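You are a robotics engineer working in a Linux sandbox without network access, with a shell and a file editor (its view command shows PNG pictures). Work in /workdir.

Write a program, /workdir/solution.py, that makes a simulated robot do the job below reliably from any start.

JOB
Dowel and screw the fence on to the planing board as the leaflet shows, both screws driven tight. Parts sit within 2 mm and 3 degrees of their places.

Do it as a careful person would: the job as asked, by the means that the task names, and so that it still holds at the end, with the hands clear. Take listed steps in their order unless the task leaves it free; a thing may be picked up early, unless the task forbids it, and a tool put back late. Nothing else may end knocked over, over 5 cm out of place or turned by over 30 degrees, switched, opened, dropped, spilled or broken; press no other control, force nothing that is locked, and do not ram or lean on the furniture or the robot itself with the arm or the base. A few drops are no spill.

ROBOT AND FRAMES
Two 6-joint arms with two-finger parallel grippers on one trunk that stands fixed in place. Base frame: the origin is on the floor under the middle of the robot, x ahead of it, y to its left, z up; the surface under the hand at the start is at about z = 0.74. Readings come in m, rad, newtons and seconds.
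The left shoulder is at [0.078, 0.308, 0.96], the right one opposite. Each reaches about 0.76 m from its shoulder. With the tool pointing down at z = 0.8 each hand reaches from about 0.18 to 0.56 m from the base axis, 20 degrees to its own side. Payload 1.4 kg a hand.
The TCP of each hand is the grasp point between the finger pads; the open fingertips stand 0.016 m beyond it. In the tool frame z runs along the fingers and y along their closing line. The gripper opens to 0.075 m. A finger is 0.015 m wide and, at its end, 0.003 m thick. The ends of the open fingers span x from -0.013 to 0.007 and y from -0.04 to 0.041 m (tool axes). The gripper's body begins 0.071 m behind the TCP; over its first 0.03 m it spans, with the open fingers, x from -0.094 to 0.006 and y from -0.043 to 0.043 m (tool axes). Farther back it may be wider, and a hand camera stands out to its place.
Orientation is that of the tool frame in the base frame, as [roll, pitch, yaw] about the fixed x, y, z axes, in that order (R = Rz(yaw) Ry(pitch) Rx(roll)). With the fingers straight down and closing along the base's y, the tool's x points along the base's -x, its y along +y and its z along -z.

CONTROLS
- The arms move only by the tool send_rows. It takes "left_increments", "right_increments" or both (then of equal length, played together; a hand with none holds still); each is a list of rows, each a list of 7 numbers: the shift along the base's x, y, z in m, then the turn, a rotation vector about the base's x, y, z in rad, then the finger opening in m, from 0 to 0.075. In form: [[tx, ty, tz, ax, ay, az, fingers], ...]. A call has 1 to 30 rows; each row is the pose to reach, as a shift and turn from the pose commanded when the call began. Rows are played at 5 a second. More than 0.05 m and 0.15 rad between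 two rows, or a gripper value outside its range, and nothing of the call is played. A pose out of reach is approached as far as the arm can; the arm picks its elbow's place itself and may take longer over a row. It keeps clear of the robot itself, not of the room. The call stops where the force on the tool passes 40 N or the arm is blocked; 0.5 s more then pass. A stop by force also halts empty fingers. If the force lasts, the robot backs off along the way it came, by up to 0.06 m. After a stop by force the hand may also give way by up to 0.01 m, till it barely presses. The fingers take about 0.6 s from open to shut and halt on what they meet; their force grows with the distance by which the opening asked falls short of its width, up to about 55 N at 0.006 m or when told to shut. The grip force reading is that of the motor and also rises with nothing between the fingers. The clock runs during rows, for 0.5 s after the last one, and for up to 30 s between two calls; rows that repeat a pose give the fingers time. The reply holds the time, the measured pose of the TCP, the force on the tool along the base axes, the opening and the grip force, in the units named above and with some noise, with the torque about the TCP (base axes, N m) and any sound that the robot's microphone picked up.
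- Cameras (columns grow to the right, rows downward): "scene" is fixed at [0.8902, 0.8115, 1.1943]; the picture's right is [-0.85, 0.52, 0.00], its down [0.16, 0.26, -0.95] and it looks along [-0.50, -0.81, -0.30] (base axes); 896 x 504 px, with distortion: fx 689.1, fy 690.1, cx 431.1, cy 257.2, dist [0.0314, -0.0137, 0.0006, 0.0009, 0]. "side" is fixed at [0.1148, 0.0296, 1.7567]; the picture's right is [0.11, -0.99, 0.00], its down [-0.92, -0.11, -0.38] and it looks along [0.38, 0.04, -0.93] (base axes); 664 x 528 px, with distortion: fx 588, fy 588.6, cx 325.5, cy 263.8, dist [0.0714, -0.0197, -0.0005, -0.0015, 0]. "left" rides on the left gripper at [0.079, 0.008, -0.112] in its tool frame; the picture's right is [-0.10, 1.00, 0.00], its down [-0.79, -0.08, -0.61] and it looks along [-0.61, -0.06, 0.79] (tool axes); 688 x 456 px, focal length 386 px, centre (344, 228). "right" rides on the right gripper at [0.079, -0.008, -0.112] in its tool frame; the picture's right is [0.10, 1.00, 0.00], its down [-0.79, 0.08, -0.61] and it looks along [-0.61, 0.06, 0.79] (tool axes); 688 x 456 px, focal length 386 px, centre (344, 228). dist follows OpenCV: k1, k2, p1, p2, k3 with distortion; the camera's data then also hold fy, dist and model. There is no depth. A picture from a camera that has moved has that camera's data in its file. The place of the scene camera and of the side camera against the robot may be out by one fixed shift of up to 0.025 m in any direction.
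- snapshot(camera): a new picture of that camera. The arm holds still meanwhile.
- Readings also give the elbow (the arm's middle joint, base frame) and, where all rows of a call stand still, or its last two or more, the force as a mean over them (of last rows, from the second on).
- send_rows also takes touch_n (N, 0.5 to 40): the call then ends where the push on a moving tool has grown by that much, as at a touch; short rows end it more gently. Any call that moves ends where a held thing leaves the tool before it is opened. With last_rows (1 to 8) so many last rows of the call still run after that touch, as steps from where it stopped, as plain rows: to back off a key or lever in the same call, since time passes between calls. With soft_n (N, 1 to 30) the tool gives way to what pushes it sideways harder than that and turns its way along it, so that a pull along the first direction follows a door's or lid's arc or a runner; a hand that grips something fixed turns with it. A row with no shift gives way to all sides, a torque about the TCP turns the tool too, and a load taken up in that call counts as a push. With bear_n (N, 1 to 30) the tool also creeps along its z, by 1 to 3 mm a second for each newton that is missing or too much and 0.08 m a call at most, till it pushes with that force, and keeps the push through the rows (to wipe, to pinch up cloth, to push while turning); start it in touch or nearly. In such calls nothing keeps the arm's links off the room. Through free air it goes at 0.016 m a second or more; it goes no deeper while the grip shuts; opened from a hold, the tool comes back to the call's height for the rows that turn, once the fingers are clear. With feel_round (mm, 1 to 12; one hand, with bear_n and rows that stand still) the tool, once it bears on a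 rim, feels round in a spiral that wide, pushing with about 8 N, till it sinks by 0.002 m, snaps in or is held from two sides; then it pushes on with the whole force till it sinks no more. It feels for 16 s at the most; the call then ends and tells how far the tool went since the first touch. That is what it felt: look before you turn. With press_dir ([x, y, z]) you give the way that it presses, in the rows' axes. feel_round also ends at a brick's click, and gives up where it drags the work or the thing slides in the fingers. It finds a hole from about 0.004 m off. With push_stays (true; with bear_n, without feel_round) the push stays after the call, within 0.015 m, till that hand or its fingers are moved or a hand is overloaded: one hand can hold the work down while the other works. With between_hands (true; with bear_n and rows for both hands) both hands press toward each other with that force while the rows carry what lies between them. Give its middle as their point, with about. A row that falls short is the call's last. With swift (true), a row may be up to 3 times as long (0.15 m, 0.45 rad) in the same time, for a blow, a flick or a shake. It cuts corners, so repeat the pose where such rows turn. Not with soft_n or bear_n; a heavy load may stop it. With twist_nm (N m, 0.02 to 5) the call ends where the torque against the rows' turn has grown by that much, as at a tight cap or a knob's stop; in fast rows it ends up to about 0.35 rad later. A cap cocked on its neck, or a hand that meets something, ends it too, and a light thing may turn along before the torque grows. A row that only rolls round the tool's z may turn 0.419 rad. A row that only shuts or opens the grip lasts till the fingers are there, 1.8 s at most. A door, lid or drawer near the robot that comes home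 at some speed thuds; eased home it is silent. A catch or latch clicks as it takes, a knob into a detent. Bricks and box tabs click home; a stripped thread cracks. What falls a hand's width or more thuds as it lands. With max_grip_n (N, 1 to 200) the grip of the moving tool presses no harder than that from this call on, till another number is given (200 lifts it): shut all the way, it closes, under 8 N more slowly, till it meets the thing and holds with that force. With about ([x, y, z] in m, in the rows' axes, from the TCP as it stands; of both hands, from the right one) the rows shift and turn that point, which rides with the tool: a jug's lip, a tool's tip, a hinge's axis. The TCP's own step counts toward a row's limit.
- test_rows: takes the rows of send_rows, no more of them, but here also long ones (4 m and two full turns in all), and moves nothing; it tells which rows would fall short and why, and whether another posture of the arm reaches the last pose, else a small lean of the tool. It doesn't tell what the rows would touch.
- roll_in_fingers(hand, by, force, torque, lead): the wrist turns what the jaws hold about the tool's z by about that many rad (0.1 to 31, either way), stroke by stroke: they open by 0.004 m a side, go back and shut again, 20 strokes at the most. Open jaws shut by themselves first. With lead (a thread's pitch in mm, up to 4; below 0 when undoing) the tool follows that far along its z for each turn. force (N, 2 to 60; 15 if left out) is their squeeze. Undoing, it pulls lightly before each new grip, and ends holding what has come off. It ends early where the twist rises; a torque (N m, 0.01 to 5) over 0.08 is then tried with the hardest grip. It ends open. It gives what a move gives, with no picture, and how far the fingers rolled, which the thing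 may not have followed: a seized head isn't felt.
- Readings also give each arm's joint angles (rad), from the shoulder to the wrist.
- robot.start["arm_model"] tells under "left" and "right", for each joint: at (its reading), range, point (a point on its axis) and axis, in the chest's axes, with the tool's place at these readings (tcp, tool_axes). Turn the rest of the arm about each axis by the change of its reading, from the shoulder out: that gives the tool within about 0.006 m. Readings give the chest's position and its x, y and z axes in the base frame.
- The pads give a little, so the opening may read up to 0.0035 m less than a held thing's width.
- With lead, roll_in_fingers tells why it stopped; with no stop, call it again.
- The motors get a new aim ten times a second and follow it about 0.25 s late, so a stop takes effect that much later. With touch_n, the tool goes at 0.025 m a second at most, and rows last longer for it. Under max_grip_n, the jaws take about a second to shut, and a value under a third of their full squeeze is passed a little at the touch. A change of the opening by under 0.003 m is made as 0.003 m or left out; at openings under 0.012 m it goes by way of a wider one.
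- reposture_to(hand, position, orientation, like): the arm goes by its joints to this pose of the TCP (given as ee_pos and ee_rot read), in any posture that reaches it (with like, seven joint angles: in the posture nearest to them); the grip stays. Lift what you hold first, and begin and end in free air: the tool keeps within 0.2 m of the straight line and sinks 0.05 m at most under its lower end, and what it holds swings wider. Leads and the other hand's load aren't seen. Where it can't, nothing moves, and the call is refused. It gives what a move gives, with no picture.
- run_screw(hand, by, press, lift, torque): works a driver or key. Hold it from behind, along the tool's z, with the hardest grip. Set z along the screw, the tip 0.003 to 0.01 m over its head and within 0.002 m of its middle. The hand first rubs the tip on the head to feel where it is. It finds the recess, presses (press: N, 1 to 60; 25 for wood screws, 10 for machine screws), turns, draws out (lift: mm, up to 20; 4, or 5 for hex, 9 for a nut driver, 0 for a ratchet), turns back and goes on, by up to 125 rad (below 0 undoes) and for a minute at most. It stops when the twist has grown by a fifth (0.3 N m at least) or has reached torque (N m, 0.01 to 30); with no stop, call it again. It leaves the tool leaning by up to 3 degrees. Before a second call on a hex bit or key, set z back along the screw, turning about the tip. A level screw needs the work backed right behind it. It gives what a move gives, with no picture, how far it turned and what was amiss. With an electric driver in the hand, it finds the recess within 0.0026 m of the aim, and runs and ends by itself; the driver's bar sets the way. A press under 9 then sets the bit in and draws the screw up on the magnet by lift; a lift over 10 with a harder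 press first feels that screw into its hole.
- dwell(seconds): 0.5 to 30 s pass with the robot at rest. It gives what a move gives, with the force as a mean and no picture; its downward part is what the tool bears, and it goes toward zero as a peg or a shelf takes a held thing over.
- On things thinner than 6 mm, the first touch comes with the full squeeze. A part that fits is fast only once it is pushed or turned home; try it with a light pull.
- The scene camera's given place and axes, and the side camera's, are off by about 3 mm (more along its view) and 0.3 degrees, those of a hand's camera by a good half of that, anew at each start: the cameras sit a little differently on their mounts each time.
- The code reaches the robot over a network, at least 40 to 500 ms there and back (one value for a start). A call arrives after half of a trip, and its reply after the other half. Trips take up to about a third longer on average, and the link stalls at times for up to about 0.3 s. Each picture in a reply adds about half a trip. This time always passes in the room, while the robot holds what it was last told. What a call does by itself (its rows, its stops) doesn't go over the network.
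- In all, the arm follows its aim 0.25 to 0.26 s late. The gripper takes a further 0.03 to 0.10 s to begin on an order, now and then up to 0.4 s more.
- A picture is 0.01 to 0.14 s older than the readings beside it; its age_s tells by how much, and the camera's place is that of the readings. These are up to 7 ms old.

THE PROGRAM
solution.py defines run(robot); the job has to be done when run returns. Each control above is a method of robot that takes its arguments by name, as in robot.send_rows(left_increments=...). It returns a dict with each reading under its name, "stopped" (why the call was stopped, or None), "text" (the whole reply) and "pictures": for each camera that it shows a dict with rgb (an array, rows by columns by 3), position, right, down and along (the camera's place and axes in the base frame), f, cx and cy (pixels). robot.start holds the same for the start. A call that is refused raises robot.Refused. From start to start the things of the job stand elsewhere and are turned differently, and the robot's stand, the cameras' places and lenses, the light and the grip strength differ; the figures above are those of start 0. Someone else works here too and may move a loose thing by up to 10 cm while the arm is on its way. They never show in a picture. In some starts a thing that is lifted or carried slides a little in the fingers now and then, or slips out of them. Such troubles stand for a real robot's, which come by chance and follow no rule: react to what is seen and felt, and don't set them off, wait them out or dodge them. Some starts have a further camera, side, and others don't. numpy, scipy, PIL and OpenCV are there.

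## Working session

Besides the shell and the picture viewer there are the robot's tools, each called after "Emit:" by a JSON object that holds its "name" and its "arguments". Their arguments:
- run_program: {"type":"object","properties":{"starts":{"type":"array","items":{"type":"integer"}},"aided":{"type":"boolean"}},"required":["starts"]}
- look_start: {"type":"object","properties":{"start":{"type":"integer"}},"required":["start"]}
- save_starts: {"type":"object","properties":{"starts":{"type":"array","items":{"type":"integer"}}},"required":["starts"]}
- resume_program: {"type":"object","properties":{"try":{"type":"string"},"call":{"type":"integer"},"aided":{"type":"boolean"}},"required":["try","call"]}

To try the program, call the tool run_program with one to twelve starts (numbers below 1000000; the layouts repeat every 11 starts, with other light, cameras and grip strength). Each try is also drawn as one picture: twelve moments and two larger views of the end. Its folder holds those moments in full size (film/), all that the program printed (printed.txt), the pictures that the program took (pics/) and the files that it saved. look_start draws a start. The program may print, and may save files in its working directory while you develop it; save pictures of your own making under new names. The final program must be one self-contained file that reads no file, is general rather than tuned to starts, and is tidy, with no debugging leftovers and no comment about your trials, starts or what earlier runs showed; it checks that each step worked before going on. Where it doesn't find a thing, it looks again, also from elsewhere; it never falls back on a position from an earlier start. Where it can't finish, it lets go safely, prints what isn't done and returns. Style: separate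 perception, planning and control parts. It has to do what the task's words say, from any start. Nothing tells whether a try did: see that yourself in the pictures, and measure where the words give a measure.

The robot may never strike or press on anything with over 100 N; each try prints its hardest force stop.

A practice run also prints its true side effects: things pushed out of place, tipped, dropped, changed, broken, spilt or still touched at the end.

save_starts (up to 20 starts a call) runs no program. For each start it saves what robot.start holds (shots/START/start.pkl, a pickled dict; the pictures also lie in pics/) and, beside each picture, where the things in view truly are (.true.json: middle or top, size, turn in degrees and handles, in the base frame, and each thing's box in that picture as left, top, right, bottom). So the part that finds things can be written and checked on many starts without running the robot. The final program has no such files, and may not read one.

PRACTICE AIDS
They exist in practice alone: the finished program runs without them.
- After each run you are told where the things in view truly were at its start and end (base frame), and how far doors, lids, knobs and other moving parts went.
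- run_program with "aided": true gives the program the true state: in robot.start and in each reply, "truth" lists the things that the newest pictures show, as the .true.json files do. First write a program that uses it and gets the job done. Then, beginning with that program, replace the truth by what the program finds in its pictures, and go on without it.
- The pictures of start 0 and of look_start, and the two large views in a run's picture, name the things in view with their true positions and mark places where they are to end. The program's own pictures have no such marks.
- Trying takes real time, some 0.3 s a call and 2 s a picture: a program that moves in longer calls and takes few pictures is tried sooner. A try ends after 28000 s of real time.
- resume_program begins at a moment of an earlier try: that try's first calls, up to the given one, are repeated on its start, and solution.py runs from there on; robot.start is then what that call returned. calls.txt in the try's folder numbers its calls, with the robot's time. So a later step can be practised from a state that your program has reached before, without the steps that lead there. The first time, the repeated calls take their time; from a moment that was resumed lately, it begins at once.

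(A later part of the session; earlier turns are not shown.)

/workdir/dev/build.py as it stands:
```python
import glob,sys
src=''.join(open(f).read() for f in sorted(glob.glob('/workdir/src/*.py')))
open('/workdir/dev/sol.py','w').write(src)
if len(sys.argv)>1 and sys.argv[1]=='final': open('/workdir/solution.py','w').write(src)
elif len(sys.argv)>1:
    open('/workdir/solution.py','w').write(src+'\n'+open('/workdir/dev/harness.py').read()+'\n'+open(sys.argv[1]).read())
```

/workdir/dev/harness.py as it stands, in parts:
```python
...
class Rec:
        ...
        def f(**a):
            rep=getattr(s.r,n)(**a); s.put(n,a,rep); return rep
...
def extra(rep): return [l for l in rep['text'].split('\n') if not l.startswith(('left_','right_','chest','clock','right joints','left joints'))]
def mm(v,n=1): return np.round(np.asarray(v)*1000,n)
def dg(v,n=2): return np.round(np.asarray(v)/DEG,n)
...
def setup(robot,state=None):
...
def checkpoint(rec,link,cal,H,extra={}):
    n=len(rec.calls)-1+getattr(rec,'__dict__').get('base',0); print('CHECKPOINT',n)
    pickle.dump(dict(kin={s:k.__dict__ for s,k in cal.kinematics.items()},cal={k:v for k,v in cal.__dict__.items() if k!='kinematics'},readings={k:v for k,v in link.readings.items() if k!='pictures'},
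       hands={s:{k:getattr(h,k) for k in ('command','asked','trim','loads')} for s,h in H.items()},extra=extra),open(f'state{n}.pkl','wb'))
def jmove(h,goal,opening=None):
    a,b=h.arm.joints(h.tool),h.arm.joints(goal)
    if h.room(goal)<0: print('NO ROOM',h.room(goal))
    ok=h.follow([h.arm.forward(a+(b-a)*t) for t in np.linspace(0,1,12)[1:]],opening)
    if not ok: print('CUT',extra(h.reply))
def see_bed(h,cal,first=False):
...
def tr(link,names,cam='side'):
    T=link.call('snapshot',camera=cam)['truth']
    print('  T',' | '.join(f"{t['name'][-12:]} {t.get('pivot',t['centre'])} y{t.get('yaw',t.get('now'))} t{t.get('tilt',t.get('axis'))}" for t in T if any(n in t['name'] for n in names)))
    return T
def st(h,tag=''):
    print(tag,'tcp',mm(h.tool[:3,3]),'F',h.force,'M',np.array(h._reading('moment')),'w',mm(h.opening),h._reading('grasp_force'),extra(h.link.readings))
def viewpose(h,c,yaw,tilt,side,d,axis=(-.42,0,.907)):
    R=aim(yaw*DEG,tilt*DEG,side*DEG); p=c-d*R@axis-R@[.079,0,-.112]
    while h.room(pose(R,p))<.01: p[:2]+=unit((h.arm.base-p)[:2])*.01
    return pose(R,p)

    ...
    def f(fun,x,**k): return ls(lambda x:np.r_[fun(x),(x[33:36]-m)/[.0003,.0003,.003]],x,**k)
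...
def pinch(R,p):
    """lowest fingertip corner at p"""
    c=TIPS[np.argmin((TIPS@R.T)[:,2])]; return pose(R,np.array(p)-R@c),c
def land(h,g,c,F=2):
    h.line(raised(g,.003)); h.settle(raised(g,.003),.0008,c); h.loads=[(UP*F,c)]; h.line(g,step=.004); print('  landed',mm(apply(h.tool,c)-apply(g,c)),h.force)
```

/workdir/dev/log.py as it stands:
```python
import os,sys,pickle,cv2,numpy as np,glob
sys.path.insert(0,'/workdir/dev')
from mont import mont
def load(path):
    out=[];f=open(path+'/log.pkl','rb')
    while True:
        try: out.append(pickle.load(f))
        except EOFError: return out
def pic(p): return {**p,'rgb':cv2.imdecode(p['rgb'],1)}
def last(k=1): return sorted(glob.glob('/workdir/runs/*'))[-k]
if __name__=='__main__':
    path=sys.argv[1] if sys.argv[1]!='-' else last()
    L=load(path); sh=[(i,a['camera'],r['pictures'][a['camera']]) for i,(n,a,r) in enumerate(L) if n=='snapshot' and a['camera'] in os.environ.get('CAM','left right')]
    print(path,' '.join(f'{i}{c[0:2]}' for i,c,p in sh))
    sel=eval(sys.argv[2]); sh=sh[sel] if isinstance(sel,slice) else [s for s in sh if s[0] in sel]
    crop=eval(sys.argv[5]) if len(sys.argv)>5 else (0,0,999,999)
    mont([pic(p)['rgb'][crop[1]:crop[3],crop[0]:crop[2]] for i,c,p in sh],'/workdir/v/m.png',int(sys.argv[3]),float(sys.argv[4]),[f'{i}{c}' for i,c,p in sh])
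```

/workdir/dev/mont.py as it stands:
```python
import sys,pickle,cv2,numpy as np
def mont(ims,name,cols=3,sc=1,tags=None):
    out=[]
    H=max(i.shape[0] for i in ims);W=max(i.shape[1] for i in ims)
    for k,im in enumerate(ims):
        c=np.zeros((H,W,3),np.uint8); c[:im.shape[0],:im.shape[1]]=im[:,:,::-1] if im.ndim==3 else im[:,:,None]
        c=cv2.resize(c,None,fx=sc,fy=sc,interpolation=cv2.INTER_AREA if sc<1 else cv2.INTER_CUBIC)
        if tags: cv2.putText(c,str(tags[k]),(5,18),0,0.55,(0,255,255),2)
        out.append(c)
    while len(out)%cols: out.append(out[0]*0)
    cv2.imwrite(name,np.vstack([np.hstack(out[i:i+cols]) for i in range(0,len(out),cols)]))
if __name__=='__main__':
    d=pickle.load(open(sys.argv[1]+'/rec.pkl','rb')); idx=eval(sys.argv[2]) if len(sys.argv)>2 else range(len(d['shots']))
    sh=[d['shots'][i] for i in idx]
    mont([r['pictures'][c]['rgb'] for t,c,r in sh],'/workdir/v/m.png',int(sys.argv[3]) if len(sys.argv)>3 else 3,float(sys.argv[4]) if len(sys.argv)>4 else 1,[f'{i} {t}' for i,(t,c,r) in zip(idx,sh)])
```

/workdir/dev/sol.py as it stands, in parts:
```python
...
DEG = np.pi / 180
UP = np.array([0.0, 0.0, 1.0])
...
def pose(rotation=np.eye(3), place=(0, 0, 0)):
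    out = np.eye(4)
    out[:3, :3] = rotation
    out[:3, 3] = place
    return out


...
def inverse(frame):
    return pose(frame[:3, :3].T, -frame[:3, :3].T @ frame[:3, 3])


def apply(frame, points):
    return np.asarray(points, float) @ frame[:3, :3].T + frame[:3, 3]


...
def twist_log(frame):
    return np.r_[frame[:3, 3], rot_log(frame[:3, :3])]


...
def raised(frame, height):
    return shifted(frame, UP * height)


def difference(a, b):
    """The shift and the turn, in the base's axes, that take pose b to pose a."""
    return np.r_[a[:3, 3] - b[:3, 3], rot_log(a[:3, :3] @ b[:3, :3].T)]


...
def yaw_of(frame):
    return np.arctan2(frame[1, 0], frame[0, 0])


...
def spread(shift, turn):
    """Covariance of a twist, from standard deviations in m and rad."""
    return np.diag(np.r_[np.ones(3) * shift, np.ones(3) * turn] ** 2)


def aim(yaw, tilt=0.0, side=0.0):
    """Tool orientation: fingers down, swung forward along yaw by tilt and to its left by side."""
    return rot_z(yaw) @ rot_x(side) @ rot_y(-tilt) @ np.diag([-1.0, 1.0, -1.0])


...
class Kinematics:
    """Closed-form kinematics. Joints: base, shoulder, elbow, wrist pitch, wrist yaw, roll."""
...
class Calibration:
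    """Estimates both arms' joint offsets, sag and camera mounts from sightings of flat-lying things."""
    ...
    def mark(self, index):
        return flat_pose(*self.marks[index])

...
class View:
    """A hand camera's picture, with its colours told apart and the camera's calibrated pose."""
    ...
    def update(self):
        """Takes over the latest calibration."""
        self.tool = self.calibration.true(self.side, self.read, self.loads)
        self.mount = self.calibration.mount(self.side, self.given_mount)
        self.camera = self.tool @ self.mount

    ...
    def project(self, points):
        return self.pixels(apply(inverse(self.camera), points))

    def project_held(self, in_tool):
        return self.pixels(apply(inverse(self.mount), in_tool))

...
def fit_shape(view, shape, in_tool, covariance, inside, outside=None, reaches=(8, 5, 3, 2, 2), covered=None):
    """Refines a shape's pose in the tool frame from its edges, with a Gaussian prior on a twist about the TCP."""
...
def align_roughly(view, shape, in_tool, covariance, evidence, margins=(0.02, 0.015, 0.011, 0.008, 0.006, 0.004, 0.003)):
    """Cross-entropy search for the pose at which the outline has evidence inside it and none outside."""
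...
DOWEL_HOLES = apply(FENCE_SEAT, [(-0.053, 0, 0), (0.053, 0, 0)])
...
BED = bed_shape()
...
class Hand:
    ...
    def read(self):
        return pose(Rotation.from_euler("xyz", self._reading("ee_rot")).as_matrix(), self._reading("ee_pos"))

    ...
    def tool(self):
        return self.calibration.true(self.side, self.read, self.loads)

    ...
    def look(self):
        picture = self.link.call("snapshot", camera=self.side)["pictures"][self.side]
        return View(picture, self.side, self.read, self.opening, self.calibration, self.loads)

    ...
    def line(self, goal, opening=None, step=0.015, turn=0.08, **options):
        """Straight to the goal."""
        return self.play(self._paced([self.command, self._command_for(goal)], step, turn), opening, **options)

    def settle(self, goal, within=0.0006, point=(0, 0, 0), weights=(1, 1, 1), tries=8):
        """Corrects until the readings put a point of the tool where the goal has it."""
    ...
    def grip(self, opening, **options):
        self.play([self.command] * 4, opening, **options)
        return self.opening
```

View /workdir/v/m.png

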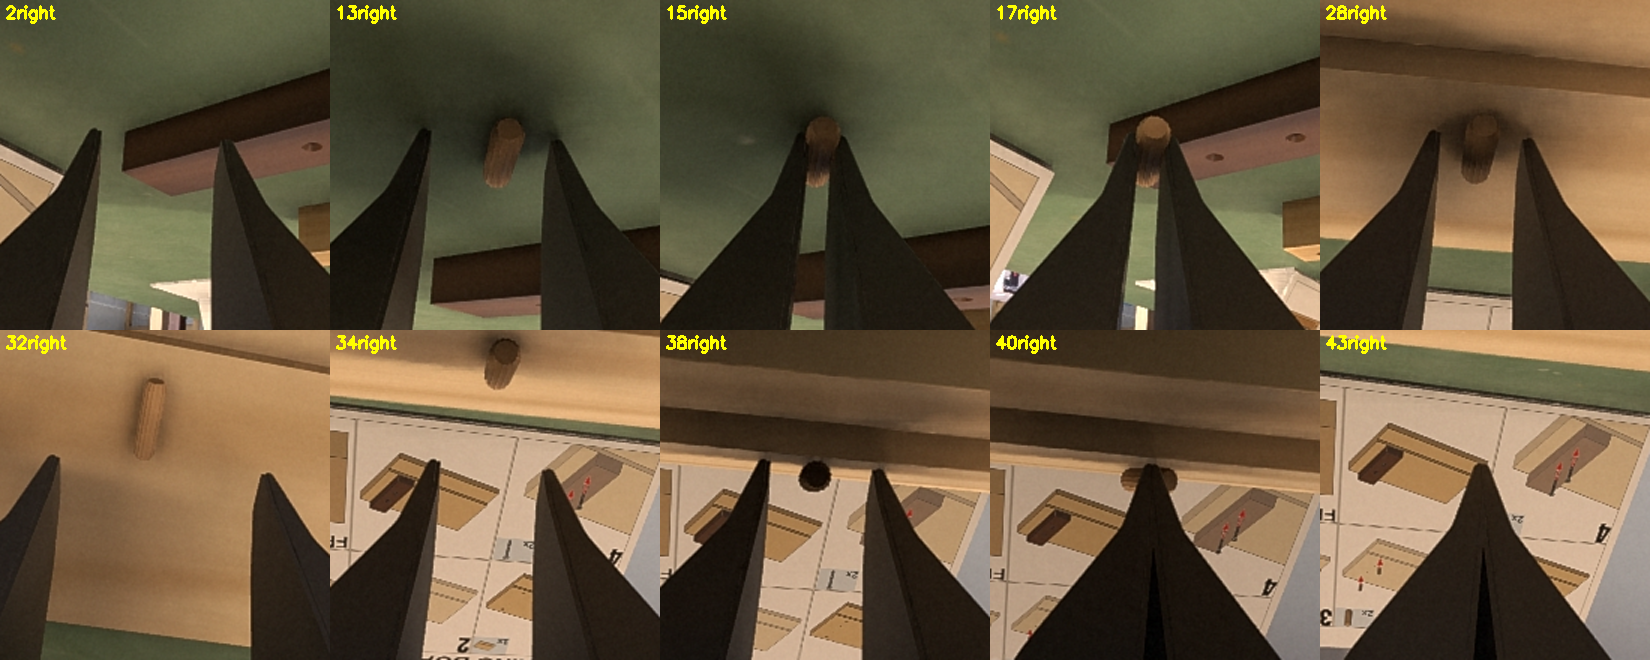

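```bash
cd /workdir; cat > dev/e6.py <<'E'
def run(robot):
    rec,link,cal,H,X=setup(robot,'/workdir/runs/014_start0/state51.pkl'); h=H['right']; l=H['left']; B=cal.mark(0); by=yaw_of(B)
    g,c=pinch(aim(by,58*DEG),apply(B,[-.019,-.003,.024])); jmove(h,raised(g,.03),.025); land(h,g,c); h.look(); h.grip(0); st(h,'grip'); h.look()
    T=tr(link,['dowel'],'scene'); d=min([t for t in T if 'dowel' in t['name']],key=lambda t:t['centre'][0])
    D=inverse(h.tool)@pose(B[:3,:3],[*d['centre'][:2],.768]); D[1,3]=0; X['dowel']=D; print(mm(D[:3,3]))
    h.loads=[]; h.line(raised(g,.06)); h.look(); tr(link,['dowel'],'scene')
    tip=apply(D,[.015,0,0]); R=aim(100*DEG,-32*DEG)
    P=apply(B,DOWEL_HOLES[1])
    g=pose(R,P-R@tip); jmove(h,raised(g,.05)); h.look(); see_bed(h,cal); P=apply(cal.mark(0),DOWEL_HOLES[1]); g=pose(R,P-R@tip); tr(link,['dowel'],'scene')
    jmove(l,viewpose(l,P,-60,35,0,.25,(-.6,0,.8)))
    h.line(raised(g,.004)); h.settle(raised(g,.004),.0005,tip); h.look(); l.look();  tr(link,['dowel'],'scene'); print(P)
    X['g']=g; X['tip']=tip
    checkpoint(rec,link,cal,H,X)
    for F in (0,2,4,7,10,14):
        h.loads=[(UP*F,tip)]; h.line(raised(g,min(0,apply(h.tool,tip)[2]-P[2]))); print(F,mm(apply(h.tool,tip)-P),dg(difference(h.tool,g)[3:]),h.force,mm(h.opening),extra(h.reply)); h.look(); tr(link,['dowel'],'scene')
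    l.look()
E
python3 dev/build.py dev/e6.py
```

```text
(no output)
```

Emit:
{"name": "resume_program", "arguments": {"try": "014_start0", "call": 51, "aided": true}}

```text
start 0: the program ran to its end; ended at 145 s after 54 calls; force stops 0; side effects: planing dowel1 is still touched; picture: runs/015_start0/film.png
truly, at the start (base frame, m): rebated birch bed middle [0.449, -0.182, 0.752], turned 95.0 degrees; walnut fence middle [0.638, 0.02, 0.751], turned -179.0 degrees; wooden dowel middle [0.609, -0.084, 0.744], turned 139.0 degrees; wooden dowel middle [0.605, 0.083, 0.744], turned 42.0 degrees; wood screw middle [0.443, 0.083, 0.763], turned 11.0 degrees; wood screw middle [0.473, 0.088, 0.763], turned 11.0 degrees; walnut peg middle [0.405, 0.321, 0.765], turned 90.0 degrees; walnut peg middle [0.405, 0.289, 0.765], turned 90.0 degrees; walnut peg middle [0.405, 0.257, 0.765], turned 90.0 degrees; peg block middle [0.405, 0.273, 0.751], turned -90.0 degrees; electric cross screwdriver middle [0.567, -0.371, 0.899], turned 0.0 degrees; walnut peg middle [0.405, 0.225, 0.765], turned 90.0 degrees; way bar (green end pushed in: it drives in; red: o middle [0.567, -0.376, 0.848], slid to 0.005 (shut -0.005, open 0.005); electric cross screwdriver shaft middle [0.567, -0.37, 0.795], turned to 0.0 degrees (shut 0.0, open 360.0); cross screwdriver middle [0.651, -0.37, 0.841], turned 0.0 degrees; tool block middle [0.61, -0.37, 0.775], turned 0.0 degrees
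truly, at the end (base frame, m): rebated birch bed middle [0.449, -0.182, 0.752], turned 95.0 degrees; walnut fence middle [0.638, 0.02, 0.751], turned -179.0 degrees; wooden dowel middle [0.533, -0.261, 0.818], turned 81.0 degrees; wooden dowel middle [0.605, 0.083, 0.744], turned 42.0 degrees; wood screw middle [0.443, 0.083, 0.763], turned 11.0 degrees; wood screw middle [0.473, 0.088, 0.763], turned 11.0 degrees; electric cross screwdriver shaft middle [0.567, -0.37, 0.795], turned to 0.0 degrees (shut 0.0, open 360.0); way bar (green end pushed in: it drives in; red: o middle [0.567, -0.376, 0.848], slid to 0.005 (shut -0.005, open 0.005); electric cross screwdriver middle [0.567, -0.371, 0.899], turned 0.0 degrees; tool block middle [0.61, -0.37, 0.775], turned 0.0 degrees; screw stand middle [0.429, 0.079, 0.756], turned 11.0 degrees; cross screwdriver middle [0.651, -0.37, 0.841], turned 0.0 degrees; slotted stile middle [0.525, 0.16, 0.756], turned 1.0 degrees; tenoned rail middle [0.585, 0.228, 0.756], turned -89.0 degrees; walnut peg middle [0.405, 0.225, 0.765], turned 90.0 degrees; walnut peg middle [0.405, 0.257, 0.765], turned 90.0 degrees
truly, parts that move: way bar (green end pushed in: it drives in; red: o slides from -5 (shut) to 5 (open) mm: 5 at the start, 5 to 5 on the way, 5 at the end; electric cross screwdriver shaft turns from 0 (shut) to 360 (open) degrees: 0 at the start, 0 to 0 on the way, 0 at the end
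17.6 -186.6  777.9] F [ 0.4 -0.4  2.1] M [ 0.   -0.01 -0.01] w 6.5 55.3 []
  T wooden dowel [0.431, -0.19, 0.768] y-84.0 t90 | wooden dowel [0.605, 0.083, 0.744] y42.0 t90
[ 1.4  0.  16.3]
  T wooden dowel [0.431, -0.189, 0.825] y-84.0 t90 | wooden dowel [0.605, 0.083, 0.744] y42.0 t90
bed right 132 137 0.06 [0.3 0.1 0.3] [ 0.06  0.04 -0.02]
  T wooden dowel [0.534, -0.26, 0.827] y82.0 t1 | wooden dowel [0.605, 0.083, 0.744] y42.0 t90
CUT ['left hand out of reach, approached as far as the arm can: row 14 (row 14: the arm would meet the other arm; short by 0.008 m and 0.017 rad)']
  T wooden dowel [0.534, -0.26, 0.819] y81.0 t1 | wooden dowel [0.605, 0.083, 0.744] y42.0 t90
[ 0.5351 -0.2526  0.764 ]
CHECKPOINT 86
0 [-0.6  1.  42.1] [ 0.42 -0.25  0.7 ] [-0.3 -0.2  0.2] 6.5 ['right hand out of reach, approached as far as the arm can: row 1 (row 1: the arm would meet the other arm; short by 0.005 m and 0.0 rad)']
  T wooden dowel [0.534, -0.26, 0.818] y81.0 t1 | wooden dowel [0.605, 0.083, 0.744] y42.0 t90
2 [-0.4  0.8 42.6] [ 0.34 -0.3   0.72] [-0.6 -0.3  0.2] 6.5 ['right hand out of reach, approached as far as the arm can: row 1 (row 1: the arm would meet the other arm; short by 0.004 m and 0.0 rad)']
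  T wooden dowel [0.534, -0.26, 0.818] y81.0 t1 | wooden dowel [0.605, 0.083, 0.744] y42.0 t90
4 [-0.2  0.6 43. ] [ 0.25 -0.35  0.73] [-0.3  0.4  0.6] 6.5 ['right hand out of reach, approached as far as the arm can: row 1 (row 1: the arm would meet the other arm; short by 0.005 m and 0.0 rad)']
  T wooden dowel [0.533, -0.26, 0.818] y81.0 t1 | wooden dowel [0.605, 0.083, 0.744] y42.0 t90
7 [-0.   0.2 43.8] [ 0.13 -0.43  0.74] [-0.8 -0.2 -0.2] 6.5 ['right hand out of reach, approached as far as the arm can: row 1 (row 1: the arm would meet the other arm; short by 0.005 m and 0.0 rad)']
  T wooden dowel [0.533, -0.261, 0.818] y81.0 t1 | wooden dowel [0.605, 0.083, 0.744] y42.0 t90
10 [ 0.3 -0.1 44.6] [-0.   -0.51  0.76] [-0.6 -1.   0.1] 6.5 ['right hand out of reach, approached as far as the arm can: row 1 (row 1: the arm would meet the other arm; short by 0.005 m and 0.0 rad)']
  T wooden dowel [0.533, -0.261, 0.818] y81.0 t1 | wooden dowel [0.605, 0.083, 0.744] y42.0 t90
14 [ 0.6 -0.2 45.5] [-0.17 -0.61  0.78] [0.  0.1 0. ] 6.5 ['right hand out of reach, approached as far as the arm can: row 1 (row 1: the arm would meet the other arm; short by 0.005 m and 0.0 rad)']
  T wooden dowel [0.533, -0.261, 0.818] y81.0 t1 | wooden dowel [0.605, 0.083, 0.744] y42.0 t90
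```

```bash
cd /workdir; python3 dev/log.py - "slice(0,20)" 5 2 "(270,100,430,260)"
```

```text
/workdir/runs/015_start0 12ri 14ri 17ri 20ri 21ri 33ri 34le 37ri 40ri 43ri 46ri 49ri 52ri 54le
```

View /workdir/v/m.png

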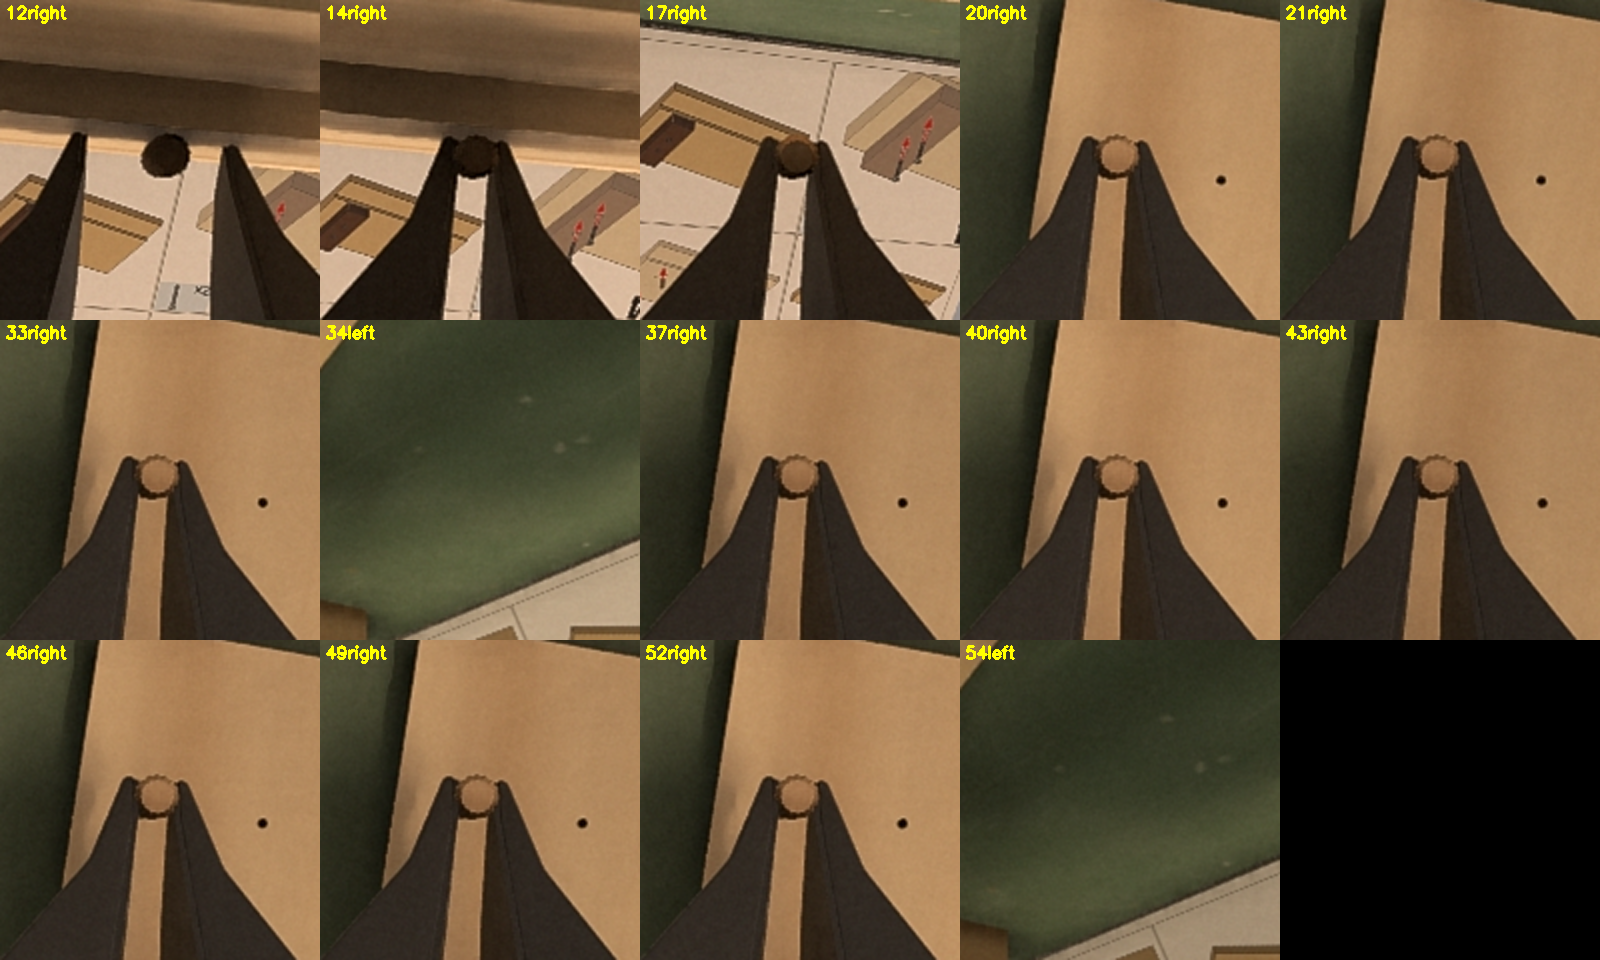

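```bash
cd /workdir; cat > dev/e6.py <<'E'
def run(robot):
    rec,link,cal,H,X=setup(robot,'/workdir/runs/015_start0/state86.pkl'); h=H['right']; l=H['left']; B=cal.mark(0); by=yaw_of(B)
    jmove(l,pose(aim(0,10*DEG),[.32,.33,.98])); g=X['g']; tip=X['tip']; P=apply(B,DOWEL_HOLES[1]); h.loads=[]; h.trim[:]=0
    h.line(raised(g,.004)); h.settle(raised(g,.004),.0005,tip); h.look();  tr(link,['dowel'],'scene'); print(P)
    checkpoint(rec,link,cal,H,X)
    for F in (0,2,4,7,10,14):
        h.loads=[(UP*F,tip)]; h.line(raised(g,min(0,apply(h.tool,tip)[2]-P[2]))); print(F,mm(apply(h.tool,tip)-P),dg(difference(h.tool,g)[3:]),h.force,mm(h.opening),extra(h.reply)); h.look(); tr(link,['dowel'],'scene')
    h.loads=[]; g=h.tool; h.line(g); h.grip(.02); h.line(raised(g,.05)); h.look(); tr(link,['dowel'],'scene')
    checkpoint(rec,link,cal,H,X)
E
python3 dev/build.py dev/e6.py; sed -i "s/t\['name'\]\[-12:\]/t['name'][-6:]/" dev/harness.py
```

```text
(no output)
```

Emit:
{"name": "resume_program", "arguments": {"try": "015_start0", "call": 86, "aided": true}}

```text
start 0: the program ran to its end; ended at 165 s after 31 calls; force stops 0; side effects: none; picture: runs/016_start0/film.png
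truly, at the start (base frame, m): rebated birch bed middle [0.449, -0.182, 0.752], turned 95.0 degrees; walnut fence middle [0.638, 0.02, 0.751], turned -179.0 degrees; wooden dowel middle [0.609, -0.084, 0.744], turned 139.0 degrees; wooden dowel middle [0.605, 0.083, 0.744], turned 42.0 degrees; wood screw middle [0.443, 0.083, 0.763], turned 11.0 degrees; wood screw middle [0.473, 0.088, 0.763], turned 11.0 degrees; walnut peg middle [0.405, 0.321, 0.765], turned 90.0 degrees; walnut peg middle [0.405, 0.289, 0.765], turned 90.0 degrees; walnut peg middle [0.405, 0.257, 0.765], turned 90.0 degrees; peg block middle [0.405, 0.273, 0.751], turned -90.0 degrees; electric cross screwdriver middle [0.567, -0.371, 0.899], turned 0.0 degrees; walnut peg middle [0.405, 0.225, 0.765], turned 90.0 degrees; way bar (green end pushed in: it drives in; red: o middle [0.567, -0.376, 0.848], slid to 0.005 (shut -0.005, open 0.005); electric cross screwdriver shaft middle [0.567, -0.37, 0.795], turned to 0.0 degrees (shut 0.0, open 360.0); cross screwdriver middle [0.651, -0.37, 0.841], turned 0.0 degrees; tool block middle [0.61, -0.37, 0.775], turned 0.0 degrees
truly, at the end (base frame, m): rebated birch bed middle [0.449, -0.182, 0.752], turned 95.0 degrees; walnut fence middle [0.638, 0.02, 0.751], turned -179.0 degrees; wooden dowel middle [0.533, -0.249, 0.768], turned 5.0 degrees; wooden dowel middle [0.605, 0.083, 0.744], turned 42.0 degrees; wood screw middle [0.443, 0.083, 0.763], turned 11.0 degrees; wood screw middle [0.473, 0.088, 0.763], turned 11.0 degrees; way bar (green end pushed in: it drives in; red: o middle [0.567, -0.376, 0.848], slid to 0.005 (shut -0.005, open 0.005); electric cross screwdriver shaft middle [0.567, -0.37, 0.795], turned to 0.0 degrees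 (shut 0.0, open 360.0); electric cross screwdriver middle [0.567, -0.371, 0.899], turned 0.0 degrees; tool block middle [0.61, -0.37, 0.775], turned 0.0 degrees; cross screwdriver middle [0.651, -0.37, 0.841], turned 0.0 degrees; walnut peg middle [0.405, 0.321, 0.765], turned 90.0 degrees; walnut peg middle [0.405, 0.289, 0.765], turned 90.0 degrees; walnut peg middle [0.405, 0.257, 0.765], turned 90.0 degrees; peg block middle [0.405, 0.273, 0.751], turned -90.0 degrees; walnut peg middle [0.405, 0.225, 0.765], turned 90.0 degrees
truly, parts that move: way bar (green end pushed in: it drives in; red: o slides from -5 (shut) to 5 (open) mm: 5 at the start, 5 to 5 on the way, 5 at the end; electric cross screwdriver shaft turns from 0 (shut) to 360 (open) degrees: 0 at the start, 0 to 0 on the way, 0 at the end
  T wooden dowel [0.534, -0.262, 0.78] y81.0 t0 | wooden dowel [0.605, 0.083, 0.744] y42.0 t90
[ 0.5351 -0.2526  0.764 ]
CHECKPOINT 94
0 [-0.5 -0.2  2.4] [-0.24 -0.01 -0.21] [-1.6 -0.1  1.2] 6.5 []
  T wooden dowel [0.534, -0.263, 0.779] y81.0 t0 | wooden dowel [0.605, 0.083, 0.744] y42.0 t90
2 [-0.2  1.3  2.5] [-0.2  -0.14 -0.07] [0.9 0.9 4. ] 6.5 []
  T wooden dowel [0.534, -0.263, 0.779] y80.0 t0 | wooden dowel [0.605, 0.083, 0.744] y42.0 t90
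4 [-0.4 -0.   1.9] [-0.13  0.03 -0.35] [-1.1 -0.2  4.5] 6.5 []
  T wooden dowel [0.534, -0.263, 0.779] y80.0 t0 | wooden dowel [0.605, 0.083, 0.744] y42.0 t90
7 [ 0.  -0.3  1.7] [-0.05  0.09 -0.34] [-1.6 -1.2  7.1] 6.5 []
  T wooden dowel [0.534, -0.263, 0.779] y80.0 t0 | wooden dowel [0.605, 0.083, 0.744] y42.0 t90
10 [0.4 0.4 2.3] [ 0.02 -0.15 -0.25] [ 2.1  2.  11.4] 6.5 []
  T wooden dowel [0.534, -0.263, 0.779] y80.0 t0 | wooden dowel [0.605, 0.083, 0.744] y42.0 t90
14 [0.3 0.7 1.9] [-0.05 -0.08 -0.26] [ 0.  -0.9 15. ] 6.5 []
  T wooden dowel [0.534, -0.263, 0.779] y80.0 t0 | wooden dowel [0.605, 0.083, 0.744] y42.0 t90
  T wooden dowel [0.533, -0.249, 0.768] y5.0 t90 | wooden dowel [0.605, 0.083, 0.744] y42.0 t90
CHECKPOINT 117
```

```bash
cd /workdir; python3 dev/log.py - "slice(0,20)" 4 2 "(270,100,430,260)"
```

```text
/workdir/runs/016_start0 7ri 10ri 13ri 16ri 19ri 22ri 25ri 30ri
```

View /workdir/v/m.png

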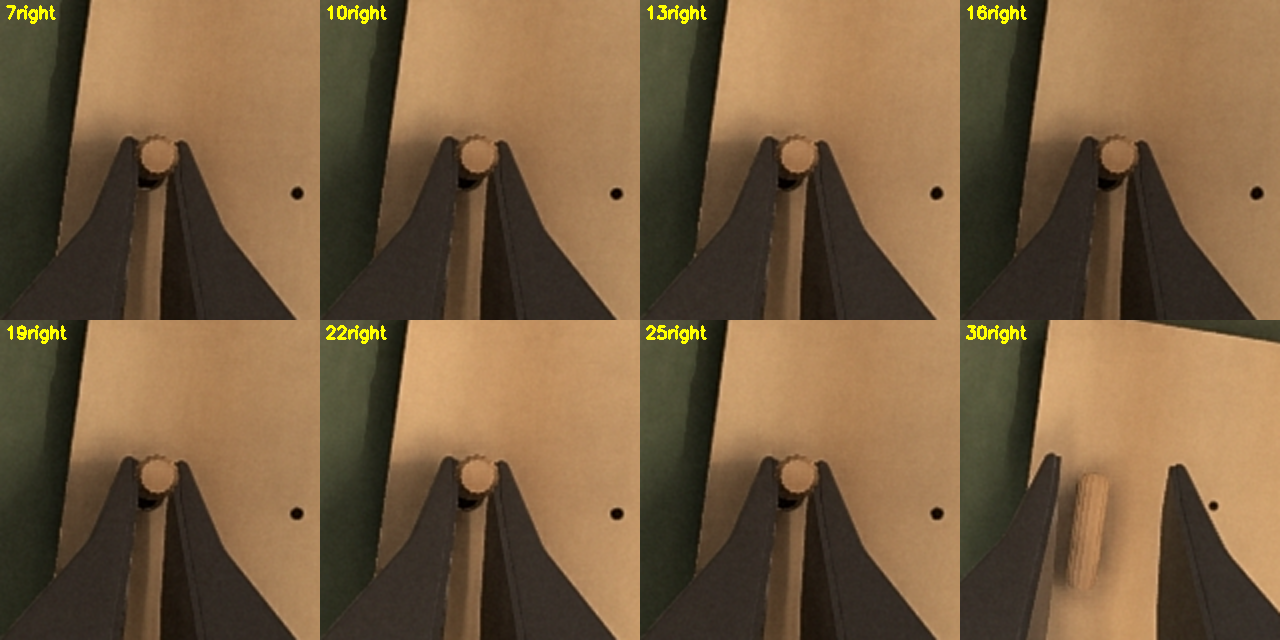

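```bash
cd /workdir; cat > dev/e6.py <<'E'
def run(robot):
    rec,link,cal,H,X=setup(robot,'/workdir/runs/016_start0/state94.pkl'); h=H['right']; l=H['left']; B=cal.mark(0); by=yaw_of(B)
    g=X['g']; D=X['dowel']; v,f=see_bed(h,cal); P=apply(h.tool@f.in_tool,DOWEL_HOLES[1]); print(v.project_held(apply(D,[[-.015,0,0],[.015,0,0]])),v.project(P), mm(cal.terms['right'][10:13]))
    rear=apply(inverse(v.mount),apply(D,[-.015,0,0])); rear[:2]=(np.array([348.7,177.8])-v.centre)/v.focal*rear[2]; rear=apply(v.mount,rear); print(mm(rear),mm(apply(D,[-.015,0,0])))
    tip=rear+.03*D[:3,0]; g=pose(g[:3,:3],P-g[:3,:3]@tip)
    h.line(raised(g,.006)); h.settle(raised(g,.004),.0005,tip); h.look()
    for F in (0,2,4,7,10,14,18):
        h.loads=[(UP*F,tip)]; h.line(raised(g,min(0,apply(h.tool,tip)[2]-P[2]))); print(F,mm(apply(h.tool,tip)-P),h.force,mm(h.opening),extra(h.reply)); h.look(); tr(link,['dowel'],'scene')
    h.loads=[]; g=h.tool; h.line(g); h.grip(.02); h.line(raised(g,.05)); h.look(); tr(link,['dowel'],'scene'); X['P']=P
    checkpoint(rec,link,cal,H,X)
E
python3 dev/build.py dev/e6.py
```

```text
(no output)
```

Emit:
{"name": "resume_program", "arguments": {"try": "016_start0", "call": 94, "aided": true}}

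```text
start 0: the program ran to its end; ended at 180 s after 37 calls; force stops 0; side effects: none; picture: runs/017_start0/film.png
truly, at the start (base frame, m): rebated birch bed middle [0.449, -0.182, 0.752], turned 95.0 degrees; walnut fence middle [0.638, 0.02, 0.751], turned -179.0 degrees; wooden dowel middle [0.609, -0.084, 0.744], turned 139.0 degrees; wooden dowel middle [0.605, 0.083, 0.744], turned 42.0 degrees; wood screw middle [0.443, 0.083, 0.763], turned 11.0 degrees; wood screw middle [0.473, 0.088, 0.763], turned 11.0 degrees; walnut peg middle [0.405, 0.321, 0.765], turned 90.0 degrees; walnut peg middle [0.405, 0.289, 0.765], turned 90.0 degrees; walnut peg middle [0.405, 0.257, 0.765], turned 90.0 degrees; peg block middle [0.405, 0.273, 0.751], turned -90.0 degrees; electric cross screwdriver middle [0.567, -0.371, 0.899], turned 0.0 degrees; walnut peg middle [0.405, 0.225, 0.765], turned 90.0 degrees; way bar (green end pushed in: it drives in; red: o middle [0.567, -0.376, 0.848], slid to 0.005 (shut -0.005, open 0.005); electric cross screwdriver shaft middle [0.567, -0.37, 0.795], turned to 0.0 degrees (shut 0.0, open 360.0); cross screwdriver middle [0.651, -0.37, 0.841], turned 0.0 degrees; tool block middle [0.61, -0.37, 0.775], turned 0.0 degrees
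truly, at the end (base frame, m): rebated birch bed middle [0.449, -0.182, 0.752], turned 95.0 degrees; walnut fence middle [0.638, 0.02, 0.751], turned -179.0 degrees; wooden dowel middle [0.531, -0.249, 0.768], turned 5.0 degrees; wooden dowel middle [0.605, 0.083, 0.744], turned 42.0 degrees; wood screw middle [0.443, 0.083, 0.763], turned 11.0 degrees; wood screw middle [0.473, 0.088, 0.763], turned 11.0 degrees; electric cross screwdriver shaft middle [0.567, -0.37, 0.795], turned to 0.0 degrees (shut 0.0, open 360.0); way bar (green end pushed in: it drives in; red: o middle [0.567, -0.376, 0.848], slid to 0.005 (shut -0.005, open 0.005); tool block middle [0.61, -0.37, 0.775], turned 0.0 degrees; electric cross screwdriver middle [0.567, -0.371, 0.899], turned 0.0 degrees; cross screwdriver middle [0.651, -0.37, 0.841], turned 0.0 degrees; walnut peg middle [0.405, 0.321, 0.765], turned 90.0 degrees; walnut peg middle [0.405, 0.289, 0.765], turned 90.0 degrees; walnut peg middle [0.405, 0.257, 0.765], turned 90.0 degrees; peg block middle [0.405, 0.273, 0.751], turned -90.0 degrees; walnut peg middle [0.405, 0.225, 0.765], turned 90.0 degrees
truly, parts that move: way bar (green end pushed in: it drives in; red: o slides from -5 (shut) to 5 (open) mm: 5 at the start, 5 to 5 on the way, 5 at the end; electric cross screwdriver shaft turns from 0 (shut) to 360 (open) degrees: 0 at the start, 0 to 0 on the way, 0 at the end
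bed right 58 124 0.23 [1.4 0.9 4.7] [ 1.41 -4.23  0.33]
[[349.9975 180.9118]
 [344.9238 182.5825]] [343.4711 180.5542] [-1.6  1.2  1. ]
[10.2 -0.5  4.3] [9.4 0.  3.6]
0 [ 0.6 -0.2  5.2] [-3.1  0.9  5. ] 6.5 []
  T  dowel [0.534, -0.262, 0.779] y81.0 t0 |  dowel [0.605, 0.083, 0.744] y42.0 t90
2 [0.7 0.  4.6] [0.7 1.5 6. ] 6.5 []
  T  dowel [0.534, -0.262, 0.779] y81.0 t0 |  dowel [0.605, 0.083, 0.744] y42.0 t90
4 [0.5 0.2 4.6] [1.1 2.1 9. ] 6.5 []
  T  dowel [0.534, -0.263, 0.779] y81.0 t0 |  dowel [0.605, 0.083, 0.744] y42.0 t90
7 [ 0.8 -0.2  4.6] [-1.6  0.9 11.8] 6.5 []
  T  dowel [0.534, -0.263, 0.779] y81.0 t0 |  dowel [0.605, 0.083, 0.744] y42.0 t90
10 [ 1.  -0.2  4.8] [-1.9  0.2 14.5] 6.5 []
  T  dowel [0.534, -0.263, 0.779] y81.0 t0 |  dowel [0.605, 0.083, 0.744] y42.0 t90
14 [ 0.7 -0.2  4.6] [-1.1  0.6 18.6] 6.5 []
  T  dowel [0.534, -0.263, 0.779] y81.0 t1 |  dowel [0.605, 0.083, 0.744] y42.0 t90
18 [ 1.  -0.4  4.9] [-0.7  0.6 22.6] 6.5 []
  T  dowel [0.534, -0.263, 0.779] y81.0 t1 |  dowel [0.605, 0.083, 0.744] y42.0 t90
  T  dowel [0.531, -0.249, 0.768] y5.0 t90 |  dowel [0.605, 0.083, 0.744] y42.0 t90
CHECKPOINT 131
```

```bash
cd /workdir; python3 dev/log.py - "slice(0,20)" 5 1.6 "(270,100,430,260)"
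```

```text
/workdir/runs/017_start0 1ri 11ri 13ri 16ri 19ri 22ri 25ri 28ri 31ri 36ri
```

View /workdir/v/m.png

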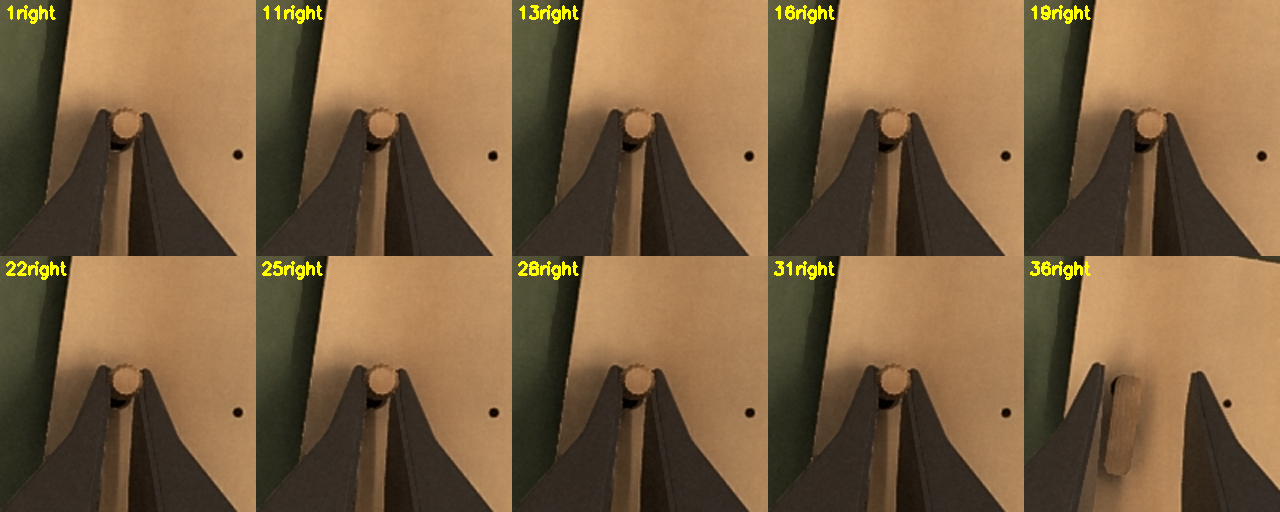

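```bash
cd /workdir; cat > dev/off.py <<'E'
import sys,pickle; sys.path.insert(0,'/workdir/dev')
from sol import *; from log import load,pic,last; from mont import mont
import sol
np.set_printoptions(precision=4,suppress=True,linewidth=170)
def mm(v,n=1): return np.round(np.asarray(v)*1000,n)
def dg(v,n=2): return np.round(np.asarray(v)/DEG,n)
def getcal(state):
    S=pickle.load(open(state,'rb')); kin={}
    for s in S['kin']: kin[s]=Kinematics.__new__(Kinematics); kin[s].__dict__=S['kin'][s]
    cal=Calibration(kin); cal.__dict__.update(S['cal']); return cal,S
def views(run,cal,R=None,loads={}):
    R=dict(R or {}); out={}
    for i,(n,a,r) in enumerate(load(run)):
        R.update(r)
        if n=='snapshot' and a['camera'] in ('left','right'):
            s=a['camera']; rd=pose(Rotation.from_euler('xyz',R[s+'_ee_rot']).as_matrix(),R[s+'_ee_pos'])
            out[i]=(lambda p=r['pictures'][s],s=s,rd=rd,w=R[s+'_grip_width']: View(pic(p),s,rd,w,cal))
    return out
def paint(v):
    im=v.rgb.copy()*.45
    for m,c in ((v.bench,(0,90,0)),(v.wood,(130,120,0)),(v.walnut,(140,0,0)),(v.floor,(0,0,130)),(v.gripper,(60,0,60))): im[m]+=c
    return im.clip(0,255).astype(np.uint8)
def dots(im,px,c,s=1):
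    for p in np.reshape(px,(-1,2)):
        if np.all(np.abs(p)<3000): cv2.circle(im,tuple(np.round((p+.5)*s*8-4).astype(int)),8,c,-1,cv2.LINE_AA,3)
    return im
def rgb(v,s=1): return cv2.resize(v.rgb.astype(np.uint8),None,fx=s,fy=s,interpolation=cv2.INTER_CUBIC)
def show(ims,cols=2,scale=1,labels=None): mont(ims,'/workdir/v/m.png',cols,scale,labels or [str(i) for i in range(len(ims))])
E
cat > /tmp/a.py <<'E'
exec(open('/workdir/dev/off.py').read())
cal,S=getcal('runs/016_start0/state94.pkl'); V=views('runs/017_start0',cal,S['readings']); v=V[1]()
X=inverse(v.tool)@cal.mark(0); C=spread(.004,1*DEG)
f=fit_shape(v,BED,X,C,v.wood); print(f.matched,f.expected,f.scatter,mm(twist_log(f.in_tool@inverse(X))))
X2=align_roughly(v,BED,X,C,v.wood*1.-v.bench); print(mm(twist_log(X2@inverse(X))))
a=dots(rgb(v),v.project_held(apply(X,BED.points)),(0,0,255)); dots(a,v.project_held(apply(X2,BED.points)),(255,0,0)); dots(a,v.project_held(apply(f.in_tool,BED.points)),(0,255,0))
show([a,paint(v)])
E
python3 /tmp/a.py
```

```text
112 114 0.0961774152079995 [-0.7  0.1 -0.6  1.   0.4 -0.3]
[  1.2   0.3   5.3  41.3 -70.4  -3.2]
```

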